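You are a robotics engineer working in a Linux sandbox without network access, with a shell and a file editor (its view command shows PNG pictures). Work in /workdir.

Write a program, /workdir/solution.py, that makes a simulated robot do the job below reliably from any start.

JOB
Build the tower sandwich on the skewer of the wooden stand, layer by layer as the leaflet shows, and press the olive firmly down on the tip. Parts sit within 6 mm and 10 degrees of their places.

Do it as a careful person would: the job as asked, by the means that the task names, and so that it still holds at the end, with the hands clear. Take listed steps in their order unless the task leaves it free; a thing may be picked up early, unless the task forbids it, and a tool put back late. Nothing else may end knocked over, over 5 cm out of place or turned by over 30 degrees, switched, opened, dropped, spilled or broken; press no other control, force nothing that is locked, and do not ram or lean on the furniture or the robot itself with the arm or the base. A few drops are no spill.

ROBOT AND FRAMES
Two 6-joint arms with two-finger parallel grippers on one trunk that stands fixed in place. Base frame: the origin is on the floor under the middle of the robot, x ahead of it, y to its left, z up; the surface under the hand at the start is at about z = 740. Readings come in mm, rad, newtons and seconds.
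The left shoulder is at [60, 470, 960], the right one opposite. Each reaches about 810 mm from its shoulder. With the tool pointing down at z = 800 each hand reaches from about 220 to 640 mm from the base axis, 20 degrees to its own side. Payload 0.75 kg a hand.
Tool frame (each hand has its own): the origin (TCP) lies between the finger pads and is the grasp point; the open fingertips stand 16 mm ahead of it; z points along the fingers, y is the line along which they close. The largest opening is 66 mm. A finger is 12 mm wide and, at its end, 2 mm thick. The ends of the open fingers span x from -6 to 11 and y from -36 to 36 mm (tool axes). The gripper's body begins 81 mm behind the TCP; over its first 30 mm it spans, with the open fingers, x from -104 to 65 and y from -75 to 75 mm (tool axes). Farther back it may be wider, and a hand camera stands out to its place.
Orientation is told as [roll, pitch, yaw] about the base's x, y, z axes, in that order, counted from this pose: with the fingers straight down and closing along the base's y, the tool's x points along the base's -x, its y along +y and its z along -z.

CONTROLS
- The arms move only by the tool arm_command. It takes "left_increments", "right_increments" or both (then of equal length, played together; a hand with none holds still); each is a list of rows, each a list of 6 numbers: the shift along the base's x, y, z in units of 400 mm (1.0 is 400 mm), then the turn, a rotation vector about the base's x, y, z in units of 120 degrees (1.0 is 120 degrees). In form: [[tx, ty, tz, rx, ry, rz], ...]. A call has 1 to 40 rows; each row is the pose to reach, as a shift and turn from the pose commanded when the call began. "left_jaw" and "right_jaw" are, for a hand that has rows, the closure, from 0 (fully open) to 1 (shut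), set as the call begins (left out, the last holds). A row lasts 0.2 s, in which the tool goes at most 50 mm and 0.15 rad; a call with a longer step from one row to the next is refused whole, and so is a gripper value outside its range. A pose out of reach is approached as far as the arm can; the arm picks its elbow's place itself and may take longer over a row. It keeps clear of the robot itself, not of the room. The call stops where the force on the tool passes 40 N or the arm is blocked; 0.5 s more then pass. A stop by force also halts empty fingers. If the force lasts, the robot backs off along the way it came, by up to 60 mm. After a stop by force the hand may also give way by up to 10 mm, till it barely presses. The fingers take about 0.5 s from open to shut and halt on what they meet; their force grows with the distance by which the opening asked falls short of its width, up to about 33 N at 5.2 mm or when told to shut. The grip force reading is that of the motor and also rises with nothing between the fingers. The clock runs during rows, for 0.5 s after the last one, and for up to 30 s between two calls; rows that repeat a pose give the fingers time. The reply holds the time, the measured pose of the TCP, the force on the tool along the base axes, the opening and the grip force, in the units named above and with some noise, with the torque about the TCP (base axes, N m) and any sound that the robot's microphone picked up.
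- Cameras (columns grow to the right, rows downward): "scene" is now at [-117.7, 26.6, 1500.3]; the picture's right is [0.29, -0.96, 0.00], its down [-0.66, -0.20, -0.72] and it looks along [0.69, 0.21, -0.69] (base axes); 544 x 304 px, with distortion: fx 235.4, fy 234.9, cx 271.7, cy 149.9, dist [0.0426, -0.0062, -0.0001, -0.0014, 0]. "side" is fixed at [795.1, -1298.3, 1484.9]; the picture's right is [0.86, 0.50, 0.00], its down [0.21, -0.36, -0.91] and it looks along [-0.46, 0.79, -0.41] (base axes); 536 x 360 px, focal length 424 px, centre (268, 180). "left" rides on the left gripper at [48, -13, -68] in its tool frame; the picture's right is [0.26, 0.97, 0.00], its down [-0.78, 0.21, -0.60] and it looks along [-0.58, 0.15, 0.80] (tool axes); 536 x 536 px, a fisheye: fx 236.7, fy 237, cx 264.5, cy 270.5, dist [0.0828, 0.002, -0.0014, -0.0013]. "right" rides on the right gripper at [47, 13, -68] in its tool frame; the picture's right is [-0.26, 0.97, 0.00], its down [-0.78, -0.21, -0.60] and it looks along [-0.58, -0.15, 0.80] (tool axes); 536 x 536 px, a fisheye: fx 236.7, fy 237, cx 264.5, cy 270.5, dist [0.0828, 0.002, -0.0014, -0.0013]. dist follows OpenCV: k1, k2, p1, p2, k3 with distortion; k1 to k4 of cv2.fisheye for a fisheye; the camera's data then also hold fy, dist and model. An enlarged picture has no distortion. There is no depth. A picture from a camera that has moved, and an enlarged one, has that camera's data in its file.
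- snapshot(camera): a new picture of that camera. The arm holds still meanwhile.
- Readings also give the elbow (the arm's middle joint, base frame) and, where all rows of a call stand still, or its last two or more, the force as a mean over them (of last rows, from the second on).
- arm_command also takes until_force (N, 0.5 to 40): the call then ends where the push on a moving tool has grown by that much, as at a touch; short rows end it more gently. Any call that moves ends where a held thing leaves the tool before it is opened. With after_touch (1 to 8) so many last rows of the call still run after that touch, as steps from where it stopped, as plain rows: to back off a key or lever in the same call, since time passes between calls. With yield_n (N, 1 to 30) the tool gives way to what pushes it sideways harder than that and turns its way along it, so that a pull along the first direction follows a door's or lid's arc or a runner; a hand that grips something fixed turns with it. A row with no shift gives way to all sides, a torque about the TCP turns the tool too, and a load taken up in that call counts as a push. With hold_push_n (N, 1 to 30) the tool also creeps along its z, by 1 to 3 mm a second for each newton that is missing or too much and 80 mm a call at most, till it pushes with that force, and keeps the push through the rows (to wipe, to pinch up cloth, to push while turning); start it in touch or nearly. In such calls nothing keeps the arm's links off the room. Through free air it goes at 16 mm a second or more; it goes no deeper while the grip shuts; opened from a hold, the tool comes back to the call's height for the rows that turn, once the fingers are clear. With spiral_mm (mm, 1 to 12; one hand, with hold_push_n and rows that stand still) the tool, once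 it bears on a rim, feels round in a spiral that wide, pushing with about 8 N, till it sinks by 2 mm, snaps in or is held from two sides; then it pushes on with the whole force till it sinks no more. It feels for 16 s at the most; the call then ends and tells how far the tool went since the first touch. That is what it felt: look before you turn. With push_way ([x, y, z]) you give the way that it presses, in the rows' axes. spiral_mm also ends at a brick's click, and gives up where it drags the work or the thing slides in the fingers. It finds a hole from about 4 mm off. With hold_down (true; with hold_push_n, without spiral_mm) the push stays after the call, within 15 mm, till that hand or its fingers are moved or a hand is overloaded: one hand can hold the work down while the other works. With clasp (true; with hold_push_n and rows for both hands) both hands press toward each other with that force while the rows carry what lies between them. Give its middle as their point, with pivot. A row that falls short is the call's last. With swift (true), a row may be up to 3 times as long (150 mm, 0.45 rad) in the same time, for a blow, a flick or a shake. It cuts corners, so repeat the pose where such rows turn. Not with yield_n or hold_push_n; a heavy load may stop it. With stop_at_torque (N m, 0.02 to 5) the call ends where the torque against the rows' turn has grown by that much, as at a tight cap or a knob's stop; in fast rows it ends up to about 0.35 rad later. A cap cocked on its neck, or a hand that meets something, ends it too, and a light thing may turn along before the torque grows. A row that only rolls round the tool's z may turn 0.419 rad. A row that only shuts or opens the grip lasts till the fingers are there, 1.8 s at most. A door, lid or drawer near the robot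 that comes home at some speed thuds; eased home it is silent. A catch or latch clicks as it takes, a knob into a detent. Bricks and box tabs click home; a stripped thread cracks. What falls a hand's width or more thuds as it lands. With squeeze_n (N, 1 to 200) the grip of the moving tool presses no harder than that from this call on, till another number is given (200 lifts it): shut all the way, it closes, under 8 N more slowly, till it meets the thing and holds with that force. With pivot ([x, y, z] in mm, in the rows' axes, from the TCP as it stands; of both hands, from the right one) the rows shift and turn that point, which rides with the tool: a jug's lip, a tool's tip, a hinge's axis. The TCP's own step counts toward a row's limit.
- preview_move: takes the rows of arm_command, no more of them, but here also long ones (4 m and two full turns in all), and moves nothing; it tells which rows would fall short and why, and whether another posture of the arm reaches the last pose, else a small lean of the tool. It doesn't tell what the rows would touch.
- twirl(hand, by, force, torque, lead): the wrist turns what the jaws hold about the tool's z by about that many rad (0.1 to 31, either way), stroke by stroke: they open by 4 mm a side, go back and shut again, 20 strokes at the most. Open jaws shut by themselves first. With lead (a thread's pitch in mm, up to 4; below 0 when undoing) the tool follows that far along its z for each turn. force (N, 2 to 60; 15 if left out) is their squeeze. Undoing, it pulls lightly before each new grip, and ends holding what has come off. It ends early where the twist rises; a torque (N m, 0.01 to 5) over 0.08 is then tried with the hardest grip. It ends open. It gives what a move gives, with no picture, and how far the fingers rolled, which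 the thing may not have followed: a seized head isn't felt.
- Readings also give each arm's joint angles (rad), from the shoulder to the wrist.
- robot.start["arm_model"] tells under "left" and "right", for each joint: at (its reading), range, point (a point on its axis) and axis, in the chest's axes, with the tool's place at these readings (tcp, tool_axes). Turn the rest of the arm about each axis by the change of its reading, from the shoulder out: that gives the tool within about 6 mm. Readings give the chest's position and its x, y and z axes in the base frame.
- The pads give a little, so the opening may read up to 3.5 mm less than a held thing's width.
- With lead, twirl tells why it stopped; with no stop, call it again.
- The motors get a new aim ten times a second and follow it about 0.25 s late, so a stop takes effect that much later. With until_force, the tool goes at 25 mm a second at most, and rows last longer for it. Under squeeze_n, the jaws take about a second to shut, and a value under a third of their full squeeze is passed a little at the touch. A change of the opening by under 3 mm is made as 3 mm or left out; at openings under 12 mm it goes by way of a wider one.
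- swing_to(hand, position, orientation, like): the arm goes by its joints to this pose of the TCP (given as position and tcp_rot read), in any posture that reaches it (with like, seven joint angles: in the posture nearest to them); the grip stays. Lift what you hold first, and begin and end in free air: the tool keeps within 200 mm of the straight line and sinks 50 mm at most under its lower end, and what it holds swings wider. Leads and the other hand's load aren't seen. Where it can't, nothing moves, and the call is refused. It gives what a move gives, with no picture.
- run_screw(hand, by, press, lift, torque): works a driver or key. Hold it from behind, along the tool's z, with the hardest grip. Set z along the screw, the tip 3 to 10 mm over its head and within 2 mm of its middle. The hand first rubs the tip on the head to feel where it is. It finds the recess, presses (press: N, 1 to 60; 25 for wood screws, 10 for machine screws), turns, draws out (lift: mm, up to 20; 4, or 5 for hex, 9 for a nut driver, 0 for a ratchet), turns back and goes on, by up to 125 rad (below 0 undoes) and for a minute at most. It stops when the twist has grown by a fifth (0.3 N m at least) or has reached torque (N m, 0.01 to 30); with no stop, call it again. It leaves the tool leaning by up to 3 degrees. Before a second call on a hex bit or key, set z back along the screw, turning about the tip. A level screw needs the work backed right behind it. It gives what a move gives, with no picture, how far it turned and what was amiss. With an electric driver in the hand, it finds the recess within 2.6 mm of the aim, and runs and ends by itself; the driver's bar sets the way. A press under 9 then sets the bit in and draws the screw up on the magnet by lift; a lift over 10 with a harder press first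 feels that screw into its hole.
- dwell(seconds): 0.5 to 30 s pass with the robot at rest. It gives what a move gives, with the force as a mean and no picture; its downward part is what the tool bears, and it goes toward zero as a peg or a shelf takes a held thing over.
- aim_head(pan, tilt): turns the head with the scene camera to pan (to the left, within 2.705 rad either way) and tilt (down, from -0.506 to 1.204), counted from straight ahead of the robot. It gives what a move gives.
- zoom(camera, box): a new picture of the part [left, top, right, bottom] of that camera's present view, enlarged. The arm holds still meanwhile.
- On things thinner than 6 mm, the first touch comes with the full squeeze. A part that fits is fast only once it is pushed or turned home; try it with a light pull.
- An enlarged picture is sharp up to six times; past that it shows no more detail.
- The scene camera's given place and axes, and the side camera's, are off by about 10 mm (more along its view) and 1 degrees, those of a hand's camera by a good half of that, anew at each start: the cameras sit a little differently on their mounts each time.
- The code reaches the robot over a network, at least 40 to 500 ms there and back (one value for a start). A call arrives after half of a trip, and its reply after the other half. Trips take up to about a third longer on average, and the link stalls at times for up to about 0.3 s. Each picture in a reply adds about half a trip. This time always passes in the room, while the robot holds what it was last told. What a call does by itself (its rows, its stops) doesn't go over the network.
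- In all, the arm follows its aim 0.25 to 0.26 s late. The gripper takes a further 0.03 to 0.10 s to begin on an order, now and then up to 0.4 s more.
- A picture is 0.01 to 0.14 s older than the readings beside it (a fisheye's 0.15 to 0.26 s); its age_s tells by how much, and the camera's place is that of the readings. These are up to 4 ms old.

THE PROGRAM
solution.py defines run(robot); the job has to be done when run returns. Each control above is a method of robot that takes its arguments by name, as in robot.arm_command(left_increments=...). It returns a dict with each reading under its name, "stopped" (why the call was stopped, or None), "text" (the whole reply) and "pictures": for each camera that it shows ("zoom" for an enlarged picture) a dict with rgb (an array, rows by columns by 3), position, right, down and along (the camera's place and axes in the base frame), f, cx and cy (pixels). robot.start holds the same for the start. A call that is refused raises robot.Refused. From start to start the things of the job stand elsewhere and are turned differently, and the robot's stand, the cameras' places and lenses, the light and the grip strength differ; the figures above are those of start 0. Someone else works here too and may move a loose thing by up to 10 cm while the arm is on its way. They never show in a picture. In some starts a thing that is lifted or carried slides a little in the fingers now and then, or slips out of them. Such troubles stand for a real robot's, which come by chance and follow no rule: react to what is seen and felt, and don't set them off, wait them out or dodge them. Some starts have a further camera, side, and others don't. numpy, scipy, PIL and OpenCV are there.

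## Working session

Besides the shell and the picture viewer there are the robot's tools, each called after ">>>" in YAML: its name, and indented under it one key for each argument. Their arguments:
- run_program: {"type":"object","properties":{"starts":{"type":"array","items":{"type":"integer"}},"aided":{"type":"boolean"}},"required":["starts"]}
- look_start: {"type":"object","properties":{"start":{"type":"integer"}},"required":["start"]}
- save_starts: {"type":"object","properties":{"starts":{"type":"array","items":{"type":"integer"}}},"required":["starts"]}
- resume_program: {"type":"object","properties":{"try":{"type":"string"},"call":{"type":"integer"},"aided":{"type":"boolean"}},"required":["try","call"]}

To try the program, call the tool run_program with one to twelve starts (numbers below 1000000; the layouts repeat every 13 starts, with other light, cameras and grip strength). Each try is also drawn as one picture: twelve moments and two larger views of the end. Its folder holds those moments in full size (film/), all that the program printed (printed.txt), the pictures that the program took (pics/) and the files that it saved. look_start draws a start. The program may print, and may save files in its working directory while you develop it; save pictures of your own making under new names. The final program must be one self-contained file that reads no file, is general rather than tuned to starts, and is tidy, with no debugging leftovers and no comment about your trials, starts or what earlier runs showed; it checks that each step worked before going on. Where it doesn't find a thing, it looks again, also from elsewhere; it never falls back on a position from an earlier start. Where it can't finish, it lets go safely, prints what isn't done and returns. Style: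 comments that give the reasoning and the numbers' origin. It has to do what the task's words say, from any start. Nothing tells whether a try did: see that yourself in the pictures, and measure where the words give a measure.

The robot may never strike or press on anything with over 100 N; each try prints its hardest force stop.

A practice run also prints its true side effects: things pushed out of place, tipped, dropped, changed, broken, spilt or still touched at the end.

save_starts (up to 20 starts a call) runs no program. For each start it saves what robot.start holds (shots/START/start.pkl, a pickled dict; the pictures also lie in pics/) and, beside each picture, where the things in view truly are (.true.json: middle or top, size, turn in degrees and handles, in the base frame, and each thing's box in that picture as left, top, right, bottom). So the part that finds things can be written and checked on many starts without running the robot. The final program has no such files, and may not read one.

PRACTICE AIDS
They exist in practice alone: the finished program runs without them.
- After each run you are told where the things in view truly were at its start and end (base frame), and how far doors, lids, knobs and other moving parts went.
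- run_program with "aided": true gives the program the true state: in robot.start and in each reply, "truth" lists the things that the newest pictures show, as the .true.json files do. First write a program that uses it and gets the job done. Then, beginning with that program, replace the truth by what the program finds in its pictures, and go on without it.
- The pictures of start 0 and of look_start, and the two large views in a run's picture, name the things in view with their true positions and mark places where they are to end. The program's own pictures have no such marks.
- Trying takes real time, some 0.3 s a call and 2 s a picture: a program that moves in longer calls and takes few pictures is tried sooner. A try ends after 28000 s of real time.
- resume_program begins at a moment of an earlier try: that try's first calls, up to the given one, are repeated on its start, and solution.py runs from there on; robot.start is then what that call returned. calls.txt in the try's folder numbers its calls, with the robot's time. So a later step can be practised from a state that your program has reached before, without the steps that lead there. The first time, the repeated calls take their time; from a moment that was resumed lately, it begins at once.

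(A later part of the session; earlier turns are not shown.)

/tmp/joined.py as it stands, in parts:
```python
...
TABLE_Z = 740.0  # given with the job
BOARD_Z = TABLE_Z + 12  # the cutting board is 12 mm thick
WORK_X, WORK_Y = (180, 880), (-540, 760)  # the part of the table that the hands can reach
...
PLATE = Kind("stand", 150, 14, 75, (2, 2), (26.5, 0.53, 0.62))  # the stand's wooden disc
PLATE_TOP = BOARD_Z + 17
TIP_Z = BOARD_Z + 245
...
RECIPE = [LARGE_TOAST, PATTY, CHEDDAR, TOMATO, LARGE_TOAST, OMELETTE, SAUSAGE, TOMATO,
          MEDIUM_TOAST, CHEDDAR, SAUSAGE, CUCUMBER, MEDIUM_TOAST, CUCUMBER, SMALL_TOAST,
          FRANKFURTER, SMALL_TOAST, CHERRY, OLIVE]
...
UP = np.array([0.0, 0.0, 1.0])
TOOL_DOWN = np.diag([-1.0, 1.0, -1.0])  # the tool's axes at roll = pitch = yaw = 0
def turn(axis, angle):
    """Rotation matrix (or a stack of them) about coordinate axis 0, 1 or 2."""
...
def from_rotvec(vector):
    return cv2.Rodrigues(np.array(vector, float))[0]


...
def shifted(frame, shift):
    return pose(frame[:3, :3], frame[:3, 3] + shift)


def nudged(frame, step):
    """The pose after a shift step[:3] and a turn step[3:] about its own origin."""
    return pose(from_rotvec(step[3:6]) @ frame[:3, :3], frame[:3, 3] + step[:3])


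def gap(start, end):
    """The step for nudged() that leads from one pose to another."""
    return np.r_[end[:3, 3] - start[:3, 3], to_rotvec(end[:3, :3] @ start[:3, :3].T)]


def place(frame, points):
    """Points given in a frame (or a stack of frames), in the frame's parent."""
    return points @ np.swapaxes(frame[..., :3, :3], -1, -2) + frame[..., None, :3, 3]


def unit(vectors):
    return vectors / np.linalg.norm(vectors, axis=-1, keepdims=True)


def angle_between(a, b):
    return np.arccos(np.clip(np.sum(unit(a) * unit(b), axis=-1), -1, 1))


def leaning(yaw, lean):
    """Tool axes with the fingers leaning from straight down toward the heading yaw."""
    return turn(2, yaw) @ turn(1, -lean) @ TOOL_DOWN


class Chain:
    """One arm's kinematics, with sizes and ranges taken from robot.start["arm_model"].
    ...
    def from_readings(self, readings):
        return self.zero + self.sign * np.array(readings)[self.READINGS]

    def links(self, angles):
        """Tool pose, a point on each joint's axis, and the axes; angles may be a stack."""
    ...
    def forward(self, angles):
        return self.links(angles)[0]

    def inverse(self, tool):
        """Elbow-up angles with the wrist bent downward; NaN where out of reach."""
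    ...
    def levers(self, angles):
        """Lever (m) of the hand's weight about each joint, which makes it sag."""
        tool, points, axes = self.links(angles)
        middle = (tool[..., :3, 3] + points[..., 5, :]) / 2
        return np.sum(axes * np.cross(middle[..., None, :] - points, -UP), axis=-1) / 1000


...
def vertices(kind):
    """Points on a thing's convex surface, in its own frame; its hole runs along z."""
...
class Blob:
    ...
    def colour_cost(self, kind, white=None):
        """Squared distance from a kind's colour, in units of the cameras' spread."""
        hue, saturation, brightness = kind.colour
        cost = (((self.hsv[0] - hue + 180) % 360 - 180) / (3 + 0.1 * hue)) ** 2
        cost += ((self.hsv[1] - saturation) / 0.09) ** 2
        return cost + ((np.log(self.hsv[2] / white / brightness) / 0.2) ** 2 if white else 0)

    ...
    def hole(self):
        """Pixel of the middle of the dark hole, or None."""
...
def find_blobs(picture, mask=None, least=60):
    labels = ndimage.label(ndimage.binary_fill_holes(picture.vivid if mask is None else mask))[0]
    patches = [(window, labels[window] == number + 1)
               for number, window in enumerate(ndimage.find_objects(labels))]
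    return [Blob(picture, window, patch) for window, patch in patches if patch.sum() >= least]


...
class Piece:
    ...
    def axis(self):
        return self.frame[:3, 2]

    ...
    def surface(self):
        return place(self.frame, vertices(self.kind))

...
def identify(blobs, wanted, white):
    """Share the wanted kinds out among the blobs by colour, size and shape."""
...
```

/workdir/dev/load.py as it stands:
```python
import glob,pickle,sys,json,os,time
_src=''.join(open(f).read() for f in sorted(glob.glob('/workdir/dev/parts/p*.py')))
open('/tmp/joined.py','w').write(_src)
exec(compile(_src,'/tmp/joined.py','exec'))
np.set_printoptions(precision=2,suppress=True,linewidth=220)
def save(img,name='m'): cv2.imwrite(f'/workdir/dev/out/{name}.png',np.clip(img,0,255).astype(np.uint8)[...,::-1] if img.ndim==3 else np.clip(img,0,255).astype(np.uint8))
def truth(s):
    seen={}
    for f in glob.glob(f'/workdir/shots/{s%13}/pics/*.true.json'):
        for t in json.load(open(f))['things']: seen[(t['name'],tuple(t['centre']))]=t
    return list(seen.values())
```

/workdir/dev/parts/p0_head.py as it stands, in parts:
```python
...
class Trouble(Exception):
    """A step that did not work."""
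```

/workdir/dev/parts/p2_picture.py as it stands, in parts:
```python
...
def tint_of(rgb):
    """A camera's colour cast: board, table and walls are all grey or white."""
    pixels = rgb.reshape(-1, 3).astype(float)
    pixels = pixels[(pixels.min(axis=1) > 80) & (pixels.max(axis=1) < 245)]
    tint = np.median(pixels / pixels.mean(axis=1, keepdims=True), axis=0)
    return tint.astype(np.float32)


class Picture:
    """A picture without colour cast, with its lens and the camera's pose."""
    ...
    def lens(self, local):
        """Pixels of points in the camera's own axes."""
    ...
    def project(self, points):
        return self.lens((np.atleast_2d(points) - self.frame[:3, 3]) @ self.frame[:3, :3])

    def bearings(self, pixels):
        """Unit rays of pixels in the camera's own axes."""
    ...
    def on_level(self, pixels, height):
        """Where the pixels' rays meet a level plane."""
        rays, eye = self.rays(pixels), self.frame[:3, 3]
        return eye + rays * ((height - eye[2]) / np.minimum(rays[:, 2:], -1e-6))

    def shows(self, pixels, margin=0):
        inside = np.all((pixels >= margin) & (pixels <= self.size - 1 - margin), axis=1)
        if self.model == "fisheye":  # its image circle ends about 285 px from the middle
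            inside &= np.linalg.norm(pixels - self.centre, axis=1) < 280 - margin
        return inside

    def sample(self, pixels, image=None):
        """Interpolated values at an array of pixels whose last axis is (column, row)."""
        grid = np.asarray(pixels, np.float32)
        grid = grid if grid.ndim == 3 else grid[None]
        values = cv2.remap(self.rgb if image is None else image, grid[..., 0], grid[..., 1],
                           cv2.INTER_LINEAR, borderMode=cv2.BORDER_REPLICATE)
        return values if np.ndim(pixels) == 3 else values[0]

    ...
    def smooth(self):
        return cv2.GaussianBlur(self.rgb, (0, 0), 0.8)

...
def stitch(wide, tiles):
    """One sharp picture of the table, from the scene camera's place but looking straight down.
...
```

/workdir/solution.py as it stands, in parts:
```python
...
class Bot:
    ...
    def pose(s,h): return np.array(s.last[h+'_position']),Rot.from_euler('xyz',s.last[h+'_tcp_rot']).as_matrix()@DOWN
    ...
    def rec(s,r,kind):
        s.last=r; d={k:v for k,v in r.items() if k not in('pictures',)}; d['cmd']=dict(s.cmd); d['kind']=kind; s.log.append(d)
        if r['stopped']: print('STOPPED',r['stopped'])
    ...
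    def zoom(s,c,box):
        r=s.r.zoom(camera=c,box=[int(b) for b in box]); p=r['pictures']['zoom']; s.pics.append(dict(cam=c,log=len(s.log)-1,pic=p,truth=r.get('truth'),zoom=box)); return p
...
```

```bash
cd /workdir; cat > dev/parts/p4_arm.py <<'E'


# ---------------------------------------------------------------- moving

# An obstacle: an upright prism from the floor to `top`, with rounded corners.
Box = namedtuple("Box", "x y yaw half_x half_y corner top")


def post(x, y, radius, top):
    return Box(x, y, 0, radius, radius, radius, top)


def box_around(piece):
    kind, top = piece.kind, piece.surface[:, 2].max()
    if piece.tilt > 0.15:
        reach = np.linalg.norm((piece.surface - piece.middle)[:, :2], axis=1).max()
        return post(*piece.middle[:2], reach, top)
    yaw = np.arctan2(piece.frame[1, 0], piece.frame[0, 0])
    return Box(*piece.middle[:2], yaw, kind.width / 2, kind.width / 2, kind.corner, top)


def sideways(boxes, points):
    """Level distance of each point from each box (last axis); negative inside."""
    x, y, yaw, half_x, half_y, corner, _ = np.array(boxes).T
    dx, dy = points[..., 0, None] - x, points[..., 1, None] - y
    a = np.abs(dx * np.cos(yaw) + dy * np.sin(yaw)) - half_x + corner
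    b = np.abs(dy * np.cos(yaw) - dx * np.sin(yaw)) - half_y + corner
    return np.hypot(np.maximum(a, 0), np.maximum(b, 0)) + np.minimum(np.maximum(a, b), 0) - corner


def clearance(boxes, centres, radii):
    """Least gap between a set of balls (or each of a stack of sets) and the boxes or table."""
    side, above = sideways(boxes, centres), centres[..., 2, None] - np.array(boxes)[:, 6]
    apart = np.where((side > 0) & (above > 0), np.hypot(side, above), np.maximum(side, above))
    return (np.minimum(apart.min(axis=-1), centres[..., 2] - TABLE_Z) - radii).min(axis=-1)


@cache
def hand_balls(sign, opening):
    """Balls (x, y, z, radius in the tool frame) that fill the hand; sign is +1 for the left."""
    balls = []
    for side in (-1, 1):
        for x, y, z, radius in FINGER:
            balls.append((x, side * (opening / 2 + y), z, radius))
    balls += [(x, sign * y, z, radius) for x, y, z, radius in PALM]
    return np.array(balls, float)


FINGER = [(-3, 1.5, 14, 2), (3, 1.5, 14, 2), (-4, 3, 6, 3), (5, 3, 6, 3), (0, 6, -8, 9),
          (0, 10, -28, 14), (0, 15, -55, 20)]
PALM = ([(0, y, -95, 22) for y in range(-60, 61, 20)] + [(48, -13, -68, 20), (0, 0, -130, 35),
        (-45, 0, -110, 22), (-80, 10, -112, 30), (-80, -10, -112, 30), (0, 0, -175, 35)])


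class Link:
    """The robot, and its latest readings."""

    def __init__(self, robot):
        self.robot, self.readings = robot, robot.start
        self.tints = {name: tint_of(data["rgb"]) for name, data in robot.start["pictures"].items()}

    def command(self, name, **arguments):
        try:
            self.readings = getattr(self.robot, name)(**arguments)
        except self.robot.Refused as refusal:
            raise Trouble(f"the robot refused {name}: {refusal}") from refusal
        return self.readings["stopped"]

    def picture(self, camera, box=None):
        if box is None:
            data = self.robot.snapshot(camera=camera)["pictures"][camera]
        else:
            data = self.robot.zoom(camera=camera, box=[int(v) for v in box])["pictures"]["zoom"]
        return Picture(data, self.tints[camera])


class Arm:
    """One arm. Poses handed in and out are true ones, as far as the calibration knows."""

    # The unknown errors and their likely sizes: six joints' zeros, sag of the four loaded
    # joints (rad per m of lever), height of the arm's foot, the camera's place and aim.
    SPREAD = np.array([0.02, 0.02, 0.02, 0.05, 0.05, 0.05, 0.015, 0.015, 0.05, 0.05, 1.5,
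                       5, 5, 5, 0.012, 0.012, 0.012])
    STRIDE = np.array([36, 0.12])  # per row; the robot allows 50 mm and 0.15 rad

    def __init__(self, link, side):
        self.link, self.side, self.sign = link, side, 1 if side == "left" else -1
        start = link.robot.start
        self.chain = Chain(start["arm_model"][side], np.array(start["chest position"]))
        self.errors = np.zeros(len(self.SPREAD))
        self.aim = self.read  # the pose last commanded
        self.lens = Picture(start["pictures"][side], link.tints[side])
        self.mount = np.linalg.inv(self.read) @ self.lens.given
        self.load = np.zeros((0, 4))  # balls that stand for what the hand holds

    def reading(self, name):
        return self.link.readings[f"{self.side}_{name}"]

    @property
    def read(self):
        rotation = Rotation.from_euler("xyz", self.reading("tcp_rot")).as_matrix()
        return pose(rotation @ TOOL_DOWN, self.reading("position"))

    @property
    def angles(self):
        return self.chain.from_readings(self.reading("joint angles"))

    @property
    def tool(self):
        return self.correction(self.angles, self.errors) @ self.read

    def joint_errors(self, angles, errors):
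        return errors[:6] + np.r_[0, errors[6:10], 0] * self.chain.levers(angles)

    def correction(self, angles, errors):
        """Takes a pose that is read at these angles to the true one."""
        true = self.chain.forward(angles + self.joint_errors(angles, errors))
        true[..., 2, 3] += errors[10]
        return true @ np.linalg.inv(self.chain.forward(angles))

    @staticmethod
    def mount_error(errors):
        return pose(from_rotvec(errors[14:17]), errors[11:14])

    @property
    def camera(self):
        """The hand camera's true pose in the tool frame."""
        return self.mount @ self.mount_error(self.errors)

    def angles_for(self, tool):
        """The angles to be read when the tool is truly at this pose (or stack of poses)."""
        true = self.chain.inverse(pose(np.eye(3), -self.errors[10] * UP) @ tool)
        return true - self.joint_errors(true, self.errors)

    def slack(self, angles):
        """How far the posture is from the joints' stops, a straight elbow and a straight wrist."""
        low = np.maximum(self.chain.low + 0.03, [-1.9, 0, 0.15, -2.8, 0.2, -2.9])
        high = np.minimum(self.chain.high - 0.05, [1.9, 2.3, 2.8, 2.8, 2.1, 2.9])
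        return np.nan_to_num(np.minimum(angles - low, high - angles), nan=-1).min(axis=-1)

    def clearance(self, boxes, angles, opening=None):
        """Least gap of hand, load and forearm from the boxes at these angles (or stack)."""
        opening = round(self.reading("width") if opening is None else opening)
        balls = np.vstack([hand_balls(self.sign, opening), self.load])
        tool, joints, _ = self.chain.links(angles + self.joint_errors(angles, self.errors))
        share = np.linspace(0, 1, 9)[:, None]
        forearm = joints[..., 2, None, :] * (1 - share) + joints[..., 4, None, :] * share
        centres = np.concatenate([place(tool, balls[:, :3]), forearm], axis=-2)
        return clearance(boxes, centres, np.r_[balls[:, 3], [45] * len(share)])

    def play(self, aims, rest=3, jaw=None, **options):
        """Send poses as rows, then `rest` rows for the soft joints to settle."""
        aims = list(aims) + [aims[-1]] * rest
        if jaw is not None:
            options[f"{self.side}_jaw"] = jaw
        while aims:
            steps = [gap(self.aim, aim) for aim in aims[:40]]
            # A row's turn is told from the call's start, and must stay below half a circle.
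            count = next((i for i, s in enumerate(steps) if np.linalg.norm(s[3:]) > 2.9), 40)
            rows = np.array(steps[:count]) / ([400] * 3 + [np.radians(120)] * 3)
            stopped = self.link.command("arm_command", **options,
                                        **{f"{self.side}_increments": rows.tolist()})
            if stopped:
                self.aim = self.read
                return stopped
            self.aim, aims = aims[len(rows) - 1], aims[len(rows):]
        return None

    def line(self, start, end, stride):
        step = gap(start, end)
        size = max(np.linalg.norm(step[:3]) / stride, np.linalg.norm(step[3:]) / self.STRIDE[1])
        return [nudged(start, step * share) for share in np.linspace(0, 1, int(size) + 2)[1:]]

    def glide(self, target, stride=20, **options):
        """Go straight to a near pose. Friction leaves the tool off its aim by about as much
        after the move as before it, so the step is reckoned from where the tool has got to."""
        angles = self.angles_for(target)
        if self.slack(angles) < -0.12:
            raise Trouble(f"the {self.side} arm can't reach that far")
        end = nudged(self.aim, gap(self.read, self.chain.forward(angles)))
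        return self.play(self.line(self.aim, end, stride), **options)

    def sweep(self, start, end, fineness=1):
        """Angles along an even move of all joints, a row's stride apart."""
        shares = np.linspace(0, 1, 9)[:, None]
        tools = self.chain.forward(start + (end - start) * shares)
        shift = np.linalg.norm(np.diff(tools[:, :3, 3], axis=0), axis=1).max()
        twist = np.linalg.norm(np.diff(tools[:, :3, :3], axis=0), axis=(1, 2)).max() / np.sqrt(2)
        rows = max(8 * shift / self.STRIDE[0], 8 * twist / self.STRIDE[1],
                   np.abs(end - start).max() / 0.15)
        return start + (end - start) * np.linspace(0, 1, int(rows * fineness) + 2)[1:, None]

    def route(self, goal, boxes, margin):
        """Corner postures of a short way to the goal that keeps a margin from the boxes."""
        start = self.angles
        ends = self.clearance(boxes, np.array([start, goal]))

        def free(a, b):
            angles = self.sweep(a, b, 2)
            tips = self.chain.forward(angles)[:, :3, 3]
            # The ends may be closer to things than the margin, which builds up from there.
            needed = np.min([np.linalg.norm(tips - self.chain.forward(end)[:3, 3], axis=1) * 0.25
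                             + room - 1 for end, room in zip((start, goal), ends)], axis=0)
            return np.all(self.clearance(boxes, angles) >= np.minimum(needed, margin))

        def detours(angles):
            tool = self.chain.forward(angles)
            inward = np.r_[unit((self.chain.shoulder - tool[:3, 3])[:2]), 0]
            found = self.chain.inverse(np.array([
                shifted(tool, up * UP + back * inward) for up in (0, 40, 90, 160, 240, 340)
                for back in (0, 60, 140, 240)]))
            return [angles] + list(found[1:][self.slack(found[1:]) > 0])

        firsts = [via for via in detours(start) if via is start or free(start, via)]
        lasts = [via for via in detours(goal) if via is goal or free(via, goal)]
        weights = np.array([3, 3, 2, 0.5, 1, 0.3])  # roughly, how far each joint moves the hand
        ways = sorted(([start, a, b, goal] for a in firsts for b in lasts), key=lambda way:
                      np.linalg.norm(np.diff(way, axis=0) * weights, axis=1).sum())
        for way in ways:
            if free(way[1], way[2]):
                return way
        raise Trouble(f"the {self.side} arm finds no free way")

    def travel(self, target, boxes, margin=20, **options):
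        """Go to a far pose, round the boxes."""
        goal = self.angles_for(target)
        if self.slack(goal) < -0.02:
            raise Trouble(f"the {self.side} arm can't reach that pose")
        way = self.route(goal, boxes, margin)
        aims = self.line(self.aim, self.chain.forward(way[0]), self.STRIDE[0])
        for a, b in zip(way, way[1:]):
            if a is not b:  # a repeated pose keeps the trailing arm from cutting the corner
                aims += aims[-1:] + list(self.chain.forward(self.sweep(a, b)))
        stopped = self.play(aims, **options)
        if stopped:
            raise Trouble(f"the {self.side} arm stopped on its way: {stopped}")

    def look(self, point=None, radius=0):
        """A picture from the hand; enlarged round a ball if one is given."""
        box = None
        if point is not None:
            self.lens.frame = self.tool @ self.camera
            middle = self.lens.project(point)[0]
            half = 250 * np.arctan2(radius, np.linalg.norm(point - self.lens.frame[:3, 3]))
            half = np.clip(half, 45, 200)  # a box of 90 px is the sharp limit of six times
            middle = np.clip(middle, half, self.lens.size - half)
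            box = np.r_[middle - half, middle + half]
        picture = self.link.picture(self.side, box)
        picture.angles = self.angles
        self.relocate(picture)
        return picture

    def relocate(self, picture):
        picture.frame = (self.correction(picture.angles, self.errors) @ picture.given
                         @ self.mount_error(self.errors))
E
cat > dev/parts/p5_calib.py <<'E'


# ---------------------------------------------------------------- calibration

SCENE_SPREAD = np.array([12, 12, 12, 0.02, 0.02, 0.02])  # the scene camera's likely error


def top_of(piece):
    return piece.middle + piece.axis * np.sign(piece.axis[2]) * piece.kind.height / 2


def viewpoints(arm, marks, boxes, count):
    """Clear postures, as unlike each other as may be, from which many holes can be seen."""
    draw = np.random.default_rng(0).uniform
    spots = np.c_[draw(260, 640, 2500), draw(-430, 600, 2500), draw(850, 1080, 2500)]
    heading = np.arctan2(*(spots - arm.chain.shoulder).T[1::-1])
    tools = pose(leaning(heading + draw(-1.5, 1.5, 2500), draw(-0.3, 0.85, 2500)), spots)
    angles = arm.angles_for(tools)
    usable = arm.slack(angles) > 0.1
    tools, angles = tools[usable], angles[usable]
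    in_tool = place(np.linalg.inv(tools), marks) - arm.mount[:3, 3]
    in_view = angle_between(in_tool, arm.mount[:3, 2]) < 0.95
    # The fingers hide what lies to the sides, ahead of the line to their tips.
    in_view &= (np.abs(in_tool[..., 1]) < 0.25 * np.linalg.norm(in_tool, axis=-1)) | (
        in_tool[..., 0] > -0.4 * in_tool[..., 2])
    seen = np.sum(in_view & (np.linalg.norm(in_tool, axis=-1) < 420), axis=1)
    seen[arm.clearance(boxes, angles) < 55] = 0  # the readings may be 30 mm off as yet
    good = np.flatnonzero(seen >= min(6, np.sort(seen)[-4 * count]))
    features = np.c_[angles[good] * [1.5, 2, 2, 1, 1.5, 0.7], tools[good, 2, 3] / 150]
    chosen = [np.argmax(seen[good])]
    while len(chosen) < count:
        apart = np.linalg.norm(features[:, None] - features[chosen], axis=2)
        chosen.append(np.argmax(apart.min(axis=1)))
    tour, here = [], arm.angles
    while chosen:
        nearest = min(chosen, key=lambda i: np.abs(angles[good[i]] - here).sum())
        chosen.remove(nearest)
        tour.append(tools[good[nearest]])
        here = angles[good[nearest]]
    return tour


def match_holes(picture, blobs, pieces, marks, search):
    """Pairs (blob, mark). With `search`, the camera's aim may be far off and is found first."""
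    if not blobs:
        return []
    rays = picture.rays(np.array([blob.hole for blob in blobs]))
    wanted = unit(marks - picture.frame[:3, 3])
    alike = np.array([[blob.colour_cost(piece.kind) < 12 for piece in pieces] for blob in blobs])
    turns, gate = [np.eye(3)], 0.012
    if search:
        near = alike & (angle_between(rays[:, None], wanted) < 0.25)
        turns += [from_rotvec(np.cross(rays[i], wanted[j])) for i, j in np.argwhere(near)]
        gate = 0.08
    tables = [np.where(alike, angle_between((rays @ r.T)[:, None], wanted), 9) for r in turns]
    best = min(tables, key=lambda table: np.minimum(table.min(axis=1), gate).sum())
    return [(blobs[i], j) for i, j in enumerate(best.argmin(axis=1))
            if best[i, j] < gate and best[:, j].argmin() == i]


def calibrate(arms, views, mosaic, pieces):
    """Fit the arms' errors so that all pictures agree on where the pieces' holes are.

    `views` holds each arm's pictures. Returns the scene camera's error, and for each arm
    how many sightings agree with the result.
    """
    first_marks = np.array([top_of(piece) for piece in pieces])
    heights = np.array([BOARD_Z + piece.kind.height for piece in pieces])
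    level = np.array([piece.tilt < 0.15 for piece in pieces])
    scene_rays = mosaic.bearings(np.array([piece.blob.hole for piece in pieces]))
    holes = {id(p): [b for b in find_blobs(p, least=110) if b.area < 7000 and b.hole is not None
                     and p.shows(b.hole[None], 15)[0]] for group in views for p in group}
    spread = np.r_[Arm.SPREAD, Arm.SPREAD, SCENE_SPREAD, [20, 20, 8] * len(pieces)]
    size = len(Arm.SPREAD)

    def unpack(x):
        x = x * spread
        return (x[:2 * size].reshape(2, size), x[2 * size:2 * size + 6],
                first_marks + x[2 * size + 6:].reshape(-1, 3))

    def misses(x):
        errors, scene, marks = unpack(x)
        # A hole's middle is found to a quarter of a fisheye's pixel, or 1 mrad.
        groups = []
        for arm, own, (angles, given, number, mark, rays) in zip(arms, errors, sightings):
            frames = (arm.correction(angles, own) @ given @ arm.mount_error(own))[number]
            local = np.einsum("ni,nij->nj", marks[mark] - frames[:, :3, 3], frames[:, :3, :3])
            groups.append((unit(local) - rays) / 0.001)
        frame = nudged(mosaic.given, scene)
        groups.append((unit((marks - frame[:3, 3]) @ frame[:3, :3]) - scene_rays) / 0.0005)
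        # Most level pieces lie on the board; the others fall out as outliers.
        return groups + [(marks[level, 2:] - heights[level, None]) / 0.4]

    def residuals(x, trust):
        return np.concatenate([(m * t).ravel() for m, t in zip(misses(x), trust)] + [x])

    x = np.zeros(len(spread))
    for search, scales in ((True, (60, 30, 12)), (True, (20, 8, 4)), (False, (6, 3)),
                           (False, (3, 2.5, 2.5))):
        sightings = []
        for group in views:
            rows = [(number, mark, picture.bearings(blob.hole)[0])
                    for number, picture in enumerate(group) for blob, mark in
                    match_holes(picture, holes[id(picture)], pieces, unpack(x)[2], search)]
            if len(rows) < 10:
                return np.zeros(6), [0, 0]
            sightings.append((np.array([p.angles for p in group]),
                              np.array([p.given for p in group]), *map(np.array, zip(*rows))))
        for scale in scales:
            trust = [1 / (1 + np.sum(m ** 2, axis=1, keepdims=True) / scale ** 2)
                     for m in misses(x)]
            trust = [t * min(1, 4 / scale) for t in trust]
            x = least_squares(residuals, x, args=(trust,), max_nfev=3).x
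        for arm, errors, group in zip(arms, unpack(x)[0], views):
            arm.errors = errors
            for picture in group:
                arm.relocate(picture)
    global DEV; DEV = (unpack(x), misses(x), sightings)  # DEV
    return unpack(x)[1], [np.sum(np.linalg.norm(m, axis=1) < 3) for m in misses(x)[:2]]
E
cat > dev/parts/p6_table.py <<'E'


# ---------------------------------------------------------------- the table

def strongest_edge(grey, picture, origin, heading, offsets, half_length, sweep, height):
    """Search lines on the table, across `heading`, for a fall in brightness along it.

    Returns the best heading for each offset and the median fall along that line.
    """
    falls = []
    headings = heading + np.arange(-sweep, sweep + 1e-6, 0.005)
    for angle in headings:
        ahead, along = turn(2, angle).T[:2]
        grid = (np.r_[origin[:2], height] + offsets[:, None, None] * ahead
                + np.linspace(-half_length, half_length, 41)[:, None] * along)
        before, after = (picture.sample(picture.project((grid + side * ahead).reshape(-1, 3))
                                        .reshape(len(offsets), -1, 2), grey) for side in (-2, 2))
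        falls.append(np.median(before - after, axis=1))
    return headings[np.argmax(falls, axis=0)], np.max(falls, axis=0)


def find_board(mosaic, inside):
    """The board as a box: going out from a point on it, the first long fall in brightness."""
    grey, middle, yaw, halves = mosaic.smooth.mean(axis=2), np.r_[inside[:2], 0], 0.0, []
    white = np.percentile(grey, 90)
    for quarter, half_length in ((0, 250), (1, 110)):
        reach = []
        for heading in (yaw + quarter * np.pi / 2, yaw + quarter * np.pi / 2 + np.pi):
            offsets = np.arange(20.0, 640)
            headings, falls = strongest_edge(grey, mosaic, middle, heading, offsets, half_length,
                                             0 if reach or quarter else 0.15, BOARD_Z)
            first = np.argmax(falls > min(0.1 * white, 0.7 * falls.max()))
            best = first + np.argmax(falls[first:first + 12])
            reach.append(offsets[best])
            if not quarter and len(reach) == 1:
                yaw = headings[best]
        middle = middle + turn(2, yaw)[:, quarter] * (reach[0] - reach[1]) / 2
        halves.append(sum(reach) / 2)
    return Box(*middle[:2], yaw, *halves, 0, BOARD_Z)


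def find_leaflet(mosaic, blobs):
    """The leaflet as boxes, from the tower printed in its middle and its lower edge."""
    towers = [b for b in blobs if b.area > 2500 and b.window[0].start < 15]
    if not towers:
        return []
    tower = max(towers, key=lambda blob: blob.area)
    rim = mosaic.on_level(np.argwhere(tower.mask)[:, ::-1] + tower.corner, TABLE_Z)
    foot = rim[rim[:, 0] < rim[:, 0].min() + 20].mean(axis=0)
    offsets = np.arange(5.0, 70)
    headings, falls = strongest_edge(mosaic.smooth.mean(axis=2), mosaic, foot, np.pi, offsets,
                                     170, 0.5, TABLE_Z)
    yaw = headings[np.argmax(falls)] - np.pi
    back = turn(2, yaw)[:, 0]
    foot = foot - back * offsets[np.argmax(falls)]
    # A tent card 430 mm wide and 300 mm high whose face leans back by 100 mm: five steps.
    return [Box(*(foot + back * 110)[:2], yaw, 110 - 20 * step, 220, 0, TABLE_Z + 60 * (step + 1))
            for step in range(5)]
E
cat > dev/parts/p8_job.py <<'E'


# ---------------------------------------------------------------- the job

class Job:
    def __init__(self, robot):
        self.link = Link(robot)
        self.arms = [Arm(self.link, "left"), Arm(self.link, "right")]
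        self.scene_error = np.zeros(6)
        self.stand = None  # x, y of the skewer
        self.board = Box(500, 100, 0, 300, 650, 0, BOARD_Z)  # anywhere, until it has been seen
        self.leaflet = []
        self.pieces = []  # those that lie about
        self.layers = []  # kinds on the skewer

    @property
    def stack_top(self):
        return PLATE_TOP + sum(kind.height for kind in self.layers)

    def boxes(self, without=None, skewer=True):
        found = [self.board] + self.leaflet
        found += [box_around(piece) for piece in self.pieces if piece is not without]
        found.append(post(*self.stand, PLATE.width / 2, PLATE_TOP))
        top = PLATE_TOP
        for kind in self.layers:
            top += kind.height
            found.append(post(*self.stand, np.linalg.norm(vertices(kind)[:, :2], axis=1).max(), top))
        if skewer:  # thicker than it is, as a touch at the tip would topple the stand
            found.append(post(*self.stand, 10, TIP_Z + 5))
        return found

    def parking(self, arm):
        """Before its own shoulder and high up, a hand hides nothing of the table."""
        return pose(leaning(0, 0.3), (300, arm.sign * 520, 1120))

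    def park(self, arm):
        if np.linalg.norm(gap(arm.tool, self.parking(arm))[:3]) > 40:
            arm.travel(self.parking(arm), self.boxes(), rest=0)

    def clear_view(self):
        """Lift the hands over the height of skewer and leaflet, wherever those are, and park."""
        for arm in self.arms:
            arm.glide(shifted(arm.tool, UP * max(1090 - arm.tool[2, 3], 0)), rest=0)
        for arm in self.arms:
            arm.travel(self.parking(arm), [Box(500, 100, 0, 400, 700, 0, TIP_Z + 20)], rest=0)
        eye = np.array(self.link.robot.start["pictures"]["scene"]["position"])
        ahead = np.array([470, np.mean(WORK_Y), BOARD_Z]) - eye
        self.link.command("aim_head", pan=0.0,
                          tilt=float(np.arctan2(-ahead[2], ahead[0])))
        self.link.command("dwell", seconds=0.5)

    def overview(self):
        """The table, stitched from six enlarged parts of the scene camera's view."""
        wide = self.link.picture("scene")
        tiles = []
        xs, ys = np.array([WORK_X[0], 480, WORK_X[1]]), np.linspace(*WORK_Y, 4)
        for i in range(2):
            for j in range(3):
                corners = wide.project([(x, y, BOARD_Z) for x in xs[i:i + 2] for y in ys[j:j + 2]])
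                low = np.maximum(corners.min(axis=0) - 3, 0)
                high = np.minimum(corners.max(axis=0) + 3, wide.size)
                tiles.append(self.link.picture("scene", np.r_[low, high]))
        mosaic = stitch(wide, tiles)
        mosaic.frame = nudged(mosaic.given, self.scene_error)
        return mosaic

    def prepare(self):
        self.clear_view()
        mosaic = self.overview()
        blobs = find_blobs(mosaic, least=200)
        white = np.percentile(mosaic.rgb.mean(axis=2), 90)
        plate = identify([b for b in blobs if b.area > 12000], [PLATE], white)[0]
        self.stand = plate.middle[:2]
        self.leaflet = find_leaflet(mosaic, blobs)
        self.pieces = identify([b for b in blobs if b.area < 6000], RECIPE, white)
        marked = [p for p in self.pieces if p.blob.hole is not None and p.tilt < 0.7]
        views = []
        for arm in self.arms:
            views.append([])
            for tool in viewpoints(arm, np.array([top_of(p) for p in marked]), self.boxes(), 12):
                arm.travel(tool, self.boxes(), margin=50)
                views[-1].append(arm.look())
            self.park(arm)
        self.scene_error, agreeing = calibrate(self.arms, views, mosaic, marked)
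        mosaic.frame = nudged(mosaic.given, self.scene_error)
        self.board = find_board(mosaic, self.stand)
        self.leaflet = find_leaflet(mosaic, blobs)
        self.pieces = identify([b for b in blobs if b.area < 6000], RECIPE, white)
        self.views, self.mosaic, self.marked = views, mosaic, marked  # DEV
        print("agreeing", agreeing, len(self.pieces), self.board, self.leaflet[:1])  # DEV
E
cat > dev/rec.py <<'E'


# ---- DEV recorder
import pickle, traceback, time
np.set_printoptions(precision=2, suppress=True, linewidth=200)
class Rec:
    def __init__(s, robot):
        s._r = robot; s.start = robot.start; s.Refused = robot.Refused; s.log = []
    def __getattr__(s, name):
        def f(**kw):
            r = getattr(s._r, name)(**kw)
            c = {k: v for k, v in r.items()}
            if c.get("pictures"):
                c["pictures"] = {k: dict(v, rgb=cv2.imencode(".png", v["rgb"])[1]) for k, v in c["pictures"].items()}
            s.log.append((name, kw, c))
            if r.get("stopped"): print("  [call %d %s stopped: %s]" % (len(s.log), name, r["stopped"]))
            return r
        return f
_run = run
def run(robot):
    global REC
    REC = r = Rec(robot)
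    try: _run(r)
    except Exception: traceback.print_exc(file=__import__("sys").stdout)
    finally: pickle.dump(dict(start=robot.start, log=r.log), open("rec.pkl", "wb"))
E
cat > dev/build.sh <<'E'
#!/bin/bash
# build.sh [experiment.py] : dev build with recorder;  build.sh final : clean build
cd /workdir
if [ "$1" = final ]; then cat dev/parts/p*.py | grep -v '# DEV$' > solution.py
else cat dev/parts/p*.py $1 dev/rec.py > solution.py; fi
python3 -m py_compile solution.py
E
chmod +x dev/build.sh
cat >> dev/load.py <<'E'
class Replay:
    """serves the recorded replies in order"""
    class Refused(Exception): pass
    def __init__(s,run):
        d=pickle.load(open(f'/workdir/runs/{run}/rec.pkl','rb')); s.start=d['start']; s.log=d['log']; s.i=0
    def reply(s,i):
        r=dict(s.log[i][2])
        if r.get('pictures'): r['pictures']={k:dict(v,rgb=cv2.imdecode(v['rgb'],1)) for k,v in r['pictures'].items()}
        return r
    def __getattr__(s,name):
        def f(**kw):
            if s.i>=len(s.log): raise EOFError
            assert s.log[s.i][0]==name,(s.i,s.log[s.i][0],name)
            s.i+=1; return s.reply(s.i-1)
        return f
E
cat > dev/e4.py <<'E'

def run(robot):
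    job=Job(robot); job.prepare()
    L,R=job.arms
    for a in job.arms: print(a.errors*np.r_[[1000]*10,[1]*4,[1000]*3])
    # close-ups of every kind, two views each
    seen=set(); shots=[]
    for p in job.pieces:
        if p.kind in seen or p.tilt>.15 or p.middle[0]>620: continue
        arm=L if p.middle[1]>0 else R
        az=np.arctan2(*(p.middle-arm.chain.shoulder)[1::-1]); n=0
        for lean,back,yaws in((0.0,50,(0,.5,-.5,1,-1)),(.7,55,(.7,-.7,1.2,-1.2,0)),(-.35,60,(0,1,-1))):
            for dy in yaws:
                Rm=leaning(az+dy,lean); T=pose(Rm,p.middle+back*unit(UP+Rm@unit(arm.camera[:3,3])))
                q=arm.angles_for(T)
                if arm.slack(q)>0 and arm.clearance(job.boxes(),q)>15:
                    arm.travel(T,job.boxes()); pic=arm.look(p.middle,p.kind.width*.9); shots.append((p.kind.name,p.frame,len(robot.log)-1,arm.side,pic.frame)); n+=1; break
        seen.add(p.kind)
    for a in job.arms: job.park(a)
    # the skewer from round about
    tip=np.r_[job.stand,TIP_Z]
    for arm in job.arms:
        az=np.arctan2(*(tip-arm.chain.shoulder)[1::-1])
        for dy in(-.7,0,.7):
            Rm=leaning(az+dy,.85); T=pose(Rm,tip-turn(2,az+dy)[:,0]*45+UP*10); q=arm.angles_for(T)
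            if arm.slack(q)>0:
                arm.travel(T,job.boxes()); pic=arm.look(tip-UP*12,30); shots.append(('tip',pose(np.eye(3),tip),len(robot.log)-1,arm.side,pic.frame))
        job.park(arm)
    # the right hand's shape
    L.travel(pose(leaning(-1.57,.95),(300,200,1120)),job.boxes())
    for yaw,jaw in((0,0),(1.57,0),(1.57,1)):
        R.travel(pose(leaning(yaw,0),(300,-150,1060)),job.boxes(),jaw=jaw)
        for c,r in(((0,0,-90),150),((0,0,-35),70)):
            pic=L.look(place(R.tool,np.array([c]))[0],r); shots.append(('hand',R.tool,len(robot.log)-1,'left',pic.frame))
    R.look()
    pickle.dump(shots,open('shots.pkl','wb'))
E
dev/build.sh dev/e4.py
```

```text
(no output)
```

>>> run_program:
  starts: [3]

```text
start 3: the program ran to its end; ended at 330 s after 136 calls; force stops 0; side effects: none; picture: runs/006_start3/film.png
truly, at the start (base frame, mm): wooden skewer stand middle [450.0, 90.0, 874.0], turned -90.0 degrees; large toast square middle [577.0, 337.0, 758.0], turned 77.0 degrees; chicken patty middle [538.0, 217.0, 758.0], turned 110.0 degrees; cheddar square middle [417.0, -122.0, 756.0], turned 20.0 degrees; tomato round middle [627.0, -171.0, 754.0], turned 88.0 degrees; large toast square middle [507.0, 513.0, 758.0], turned -66.0 degrees; omelette square middle [392.0, 294.0, 757.0], turned 59.0 degrees; sausage round middle [454.0, -263.0, 757.0], turned -123.0 degrees; tomato round middle [554.0, -218.0, 756.0], turned 115.0 degrees; medium toast square middle [306.0, 376.0, 758.0], turned -171.0 degrees; cheddar square middle [542.0, -80.0, 756.0], turned 158.0 degrees; sausage round middle [322.0, -225.0, 757.0], turned 102.0 degrees; cucumber round middle [374.0, -305.0, 756.0], turned 81.0 degrees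; medium toast square middle [475.0, 351.0, 758.0], turned -28.0 degrees; cucumber round middle [387.0, -240.0, 756.0], turned -82.0 degrees; small toast square middle [336.0, 115.0, 758.0], turned 12.0 degrees
truly, at the end (base frame, mm): wooden skewer stand middle [450.0, 90.0, 874.0], turned -90.0 degrees; large toast square middle [577.0, 337.0, 758.0], turned 77.0 degrees; chicken patty middle [538.0, 217.0, 758.0], turned 110.0 degrees; cheddar square middle [417.0, -122.0, 756.0], turned 20.0 degrees; tomato round middle [627.0, -171.0, 754.0], turned 88.0 degrees; large toast square middle [507.0, 513.0, 758.0], turned -66.0 degrees; omelette square middle [392.0, 294.0, 757.0], turned 59.0 degrees; sausage round middle [454.0, -263.0, 757.0], turned -123.0 degrees; tomato round middle [545.0, -170.0, 756.0], turned 121.0 degrees; medium toast square middle [306.0, 376.0, 758.0], turned -171.0 degrees; cheddar square middle [542.0, -80.0, 756.0], turned 158.0 degrees; sausage round middle [322.0, -225.0, 757.0], turned 102.0 degrees; cucumber round middle [374.0, -305.0, 756.0], turned 81.0 degrees; medium toast square middle [475.0, 351.0, 758.0], turned -28.0 degrees; cucumber round middle [387.0, -240.0, 756.0], turned -82.0 degrees; small toast square middle [336.0, 115.0, 758.0], turned 12.0 degrees
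agreeing [np.int64(69), np.int64(57)] 19 Box(x=np.float64(458.41420524760014), y=np.float64(92.54690995490603), yaw=np.float64(0.005000000000000143), half_x=np.float64(159.0), half_y=np.float64(439.0), corner=0, top=752.0) [Box(x=np.float64(762.3176259233346), y=np.float64(195.46647274356295), yaw=np.float64(0.015000000000000568), half_x=110, half_y=220, corner=0, top=800.0)]
[ 2.73  1.08  4.67  7.66  9.89 -1.72 -0.12 -3.38  9.94 -1.03  0.06 -1.88  1.24 10.67 -4.12  0.04 -0.44]
[ -5.22   0.37   3.34  29.62 -12.26  23.69   1.55  -3.76  -9.01   9.08   1.65  -1.78  -0.48  -2.85  -6.46  10.88  10.96]
```

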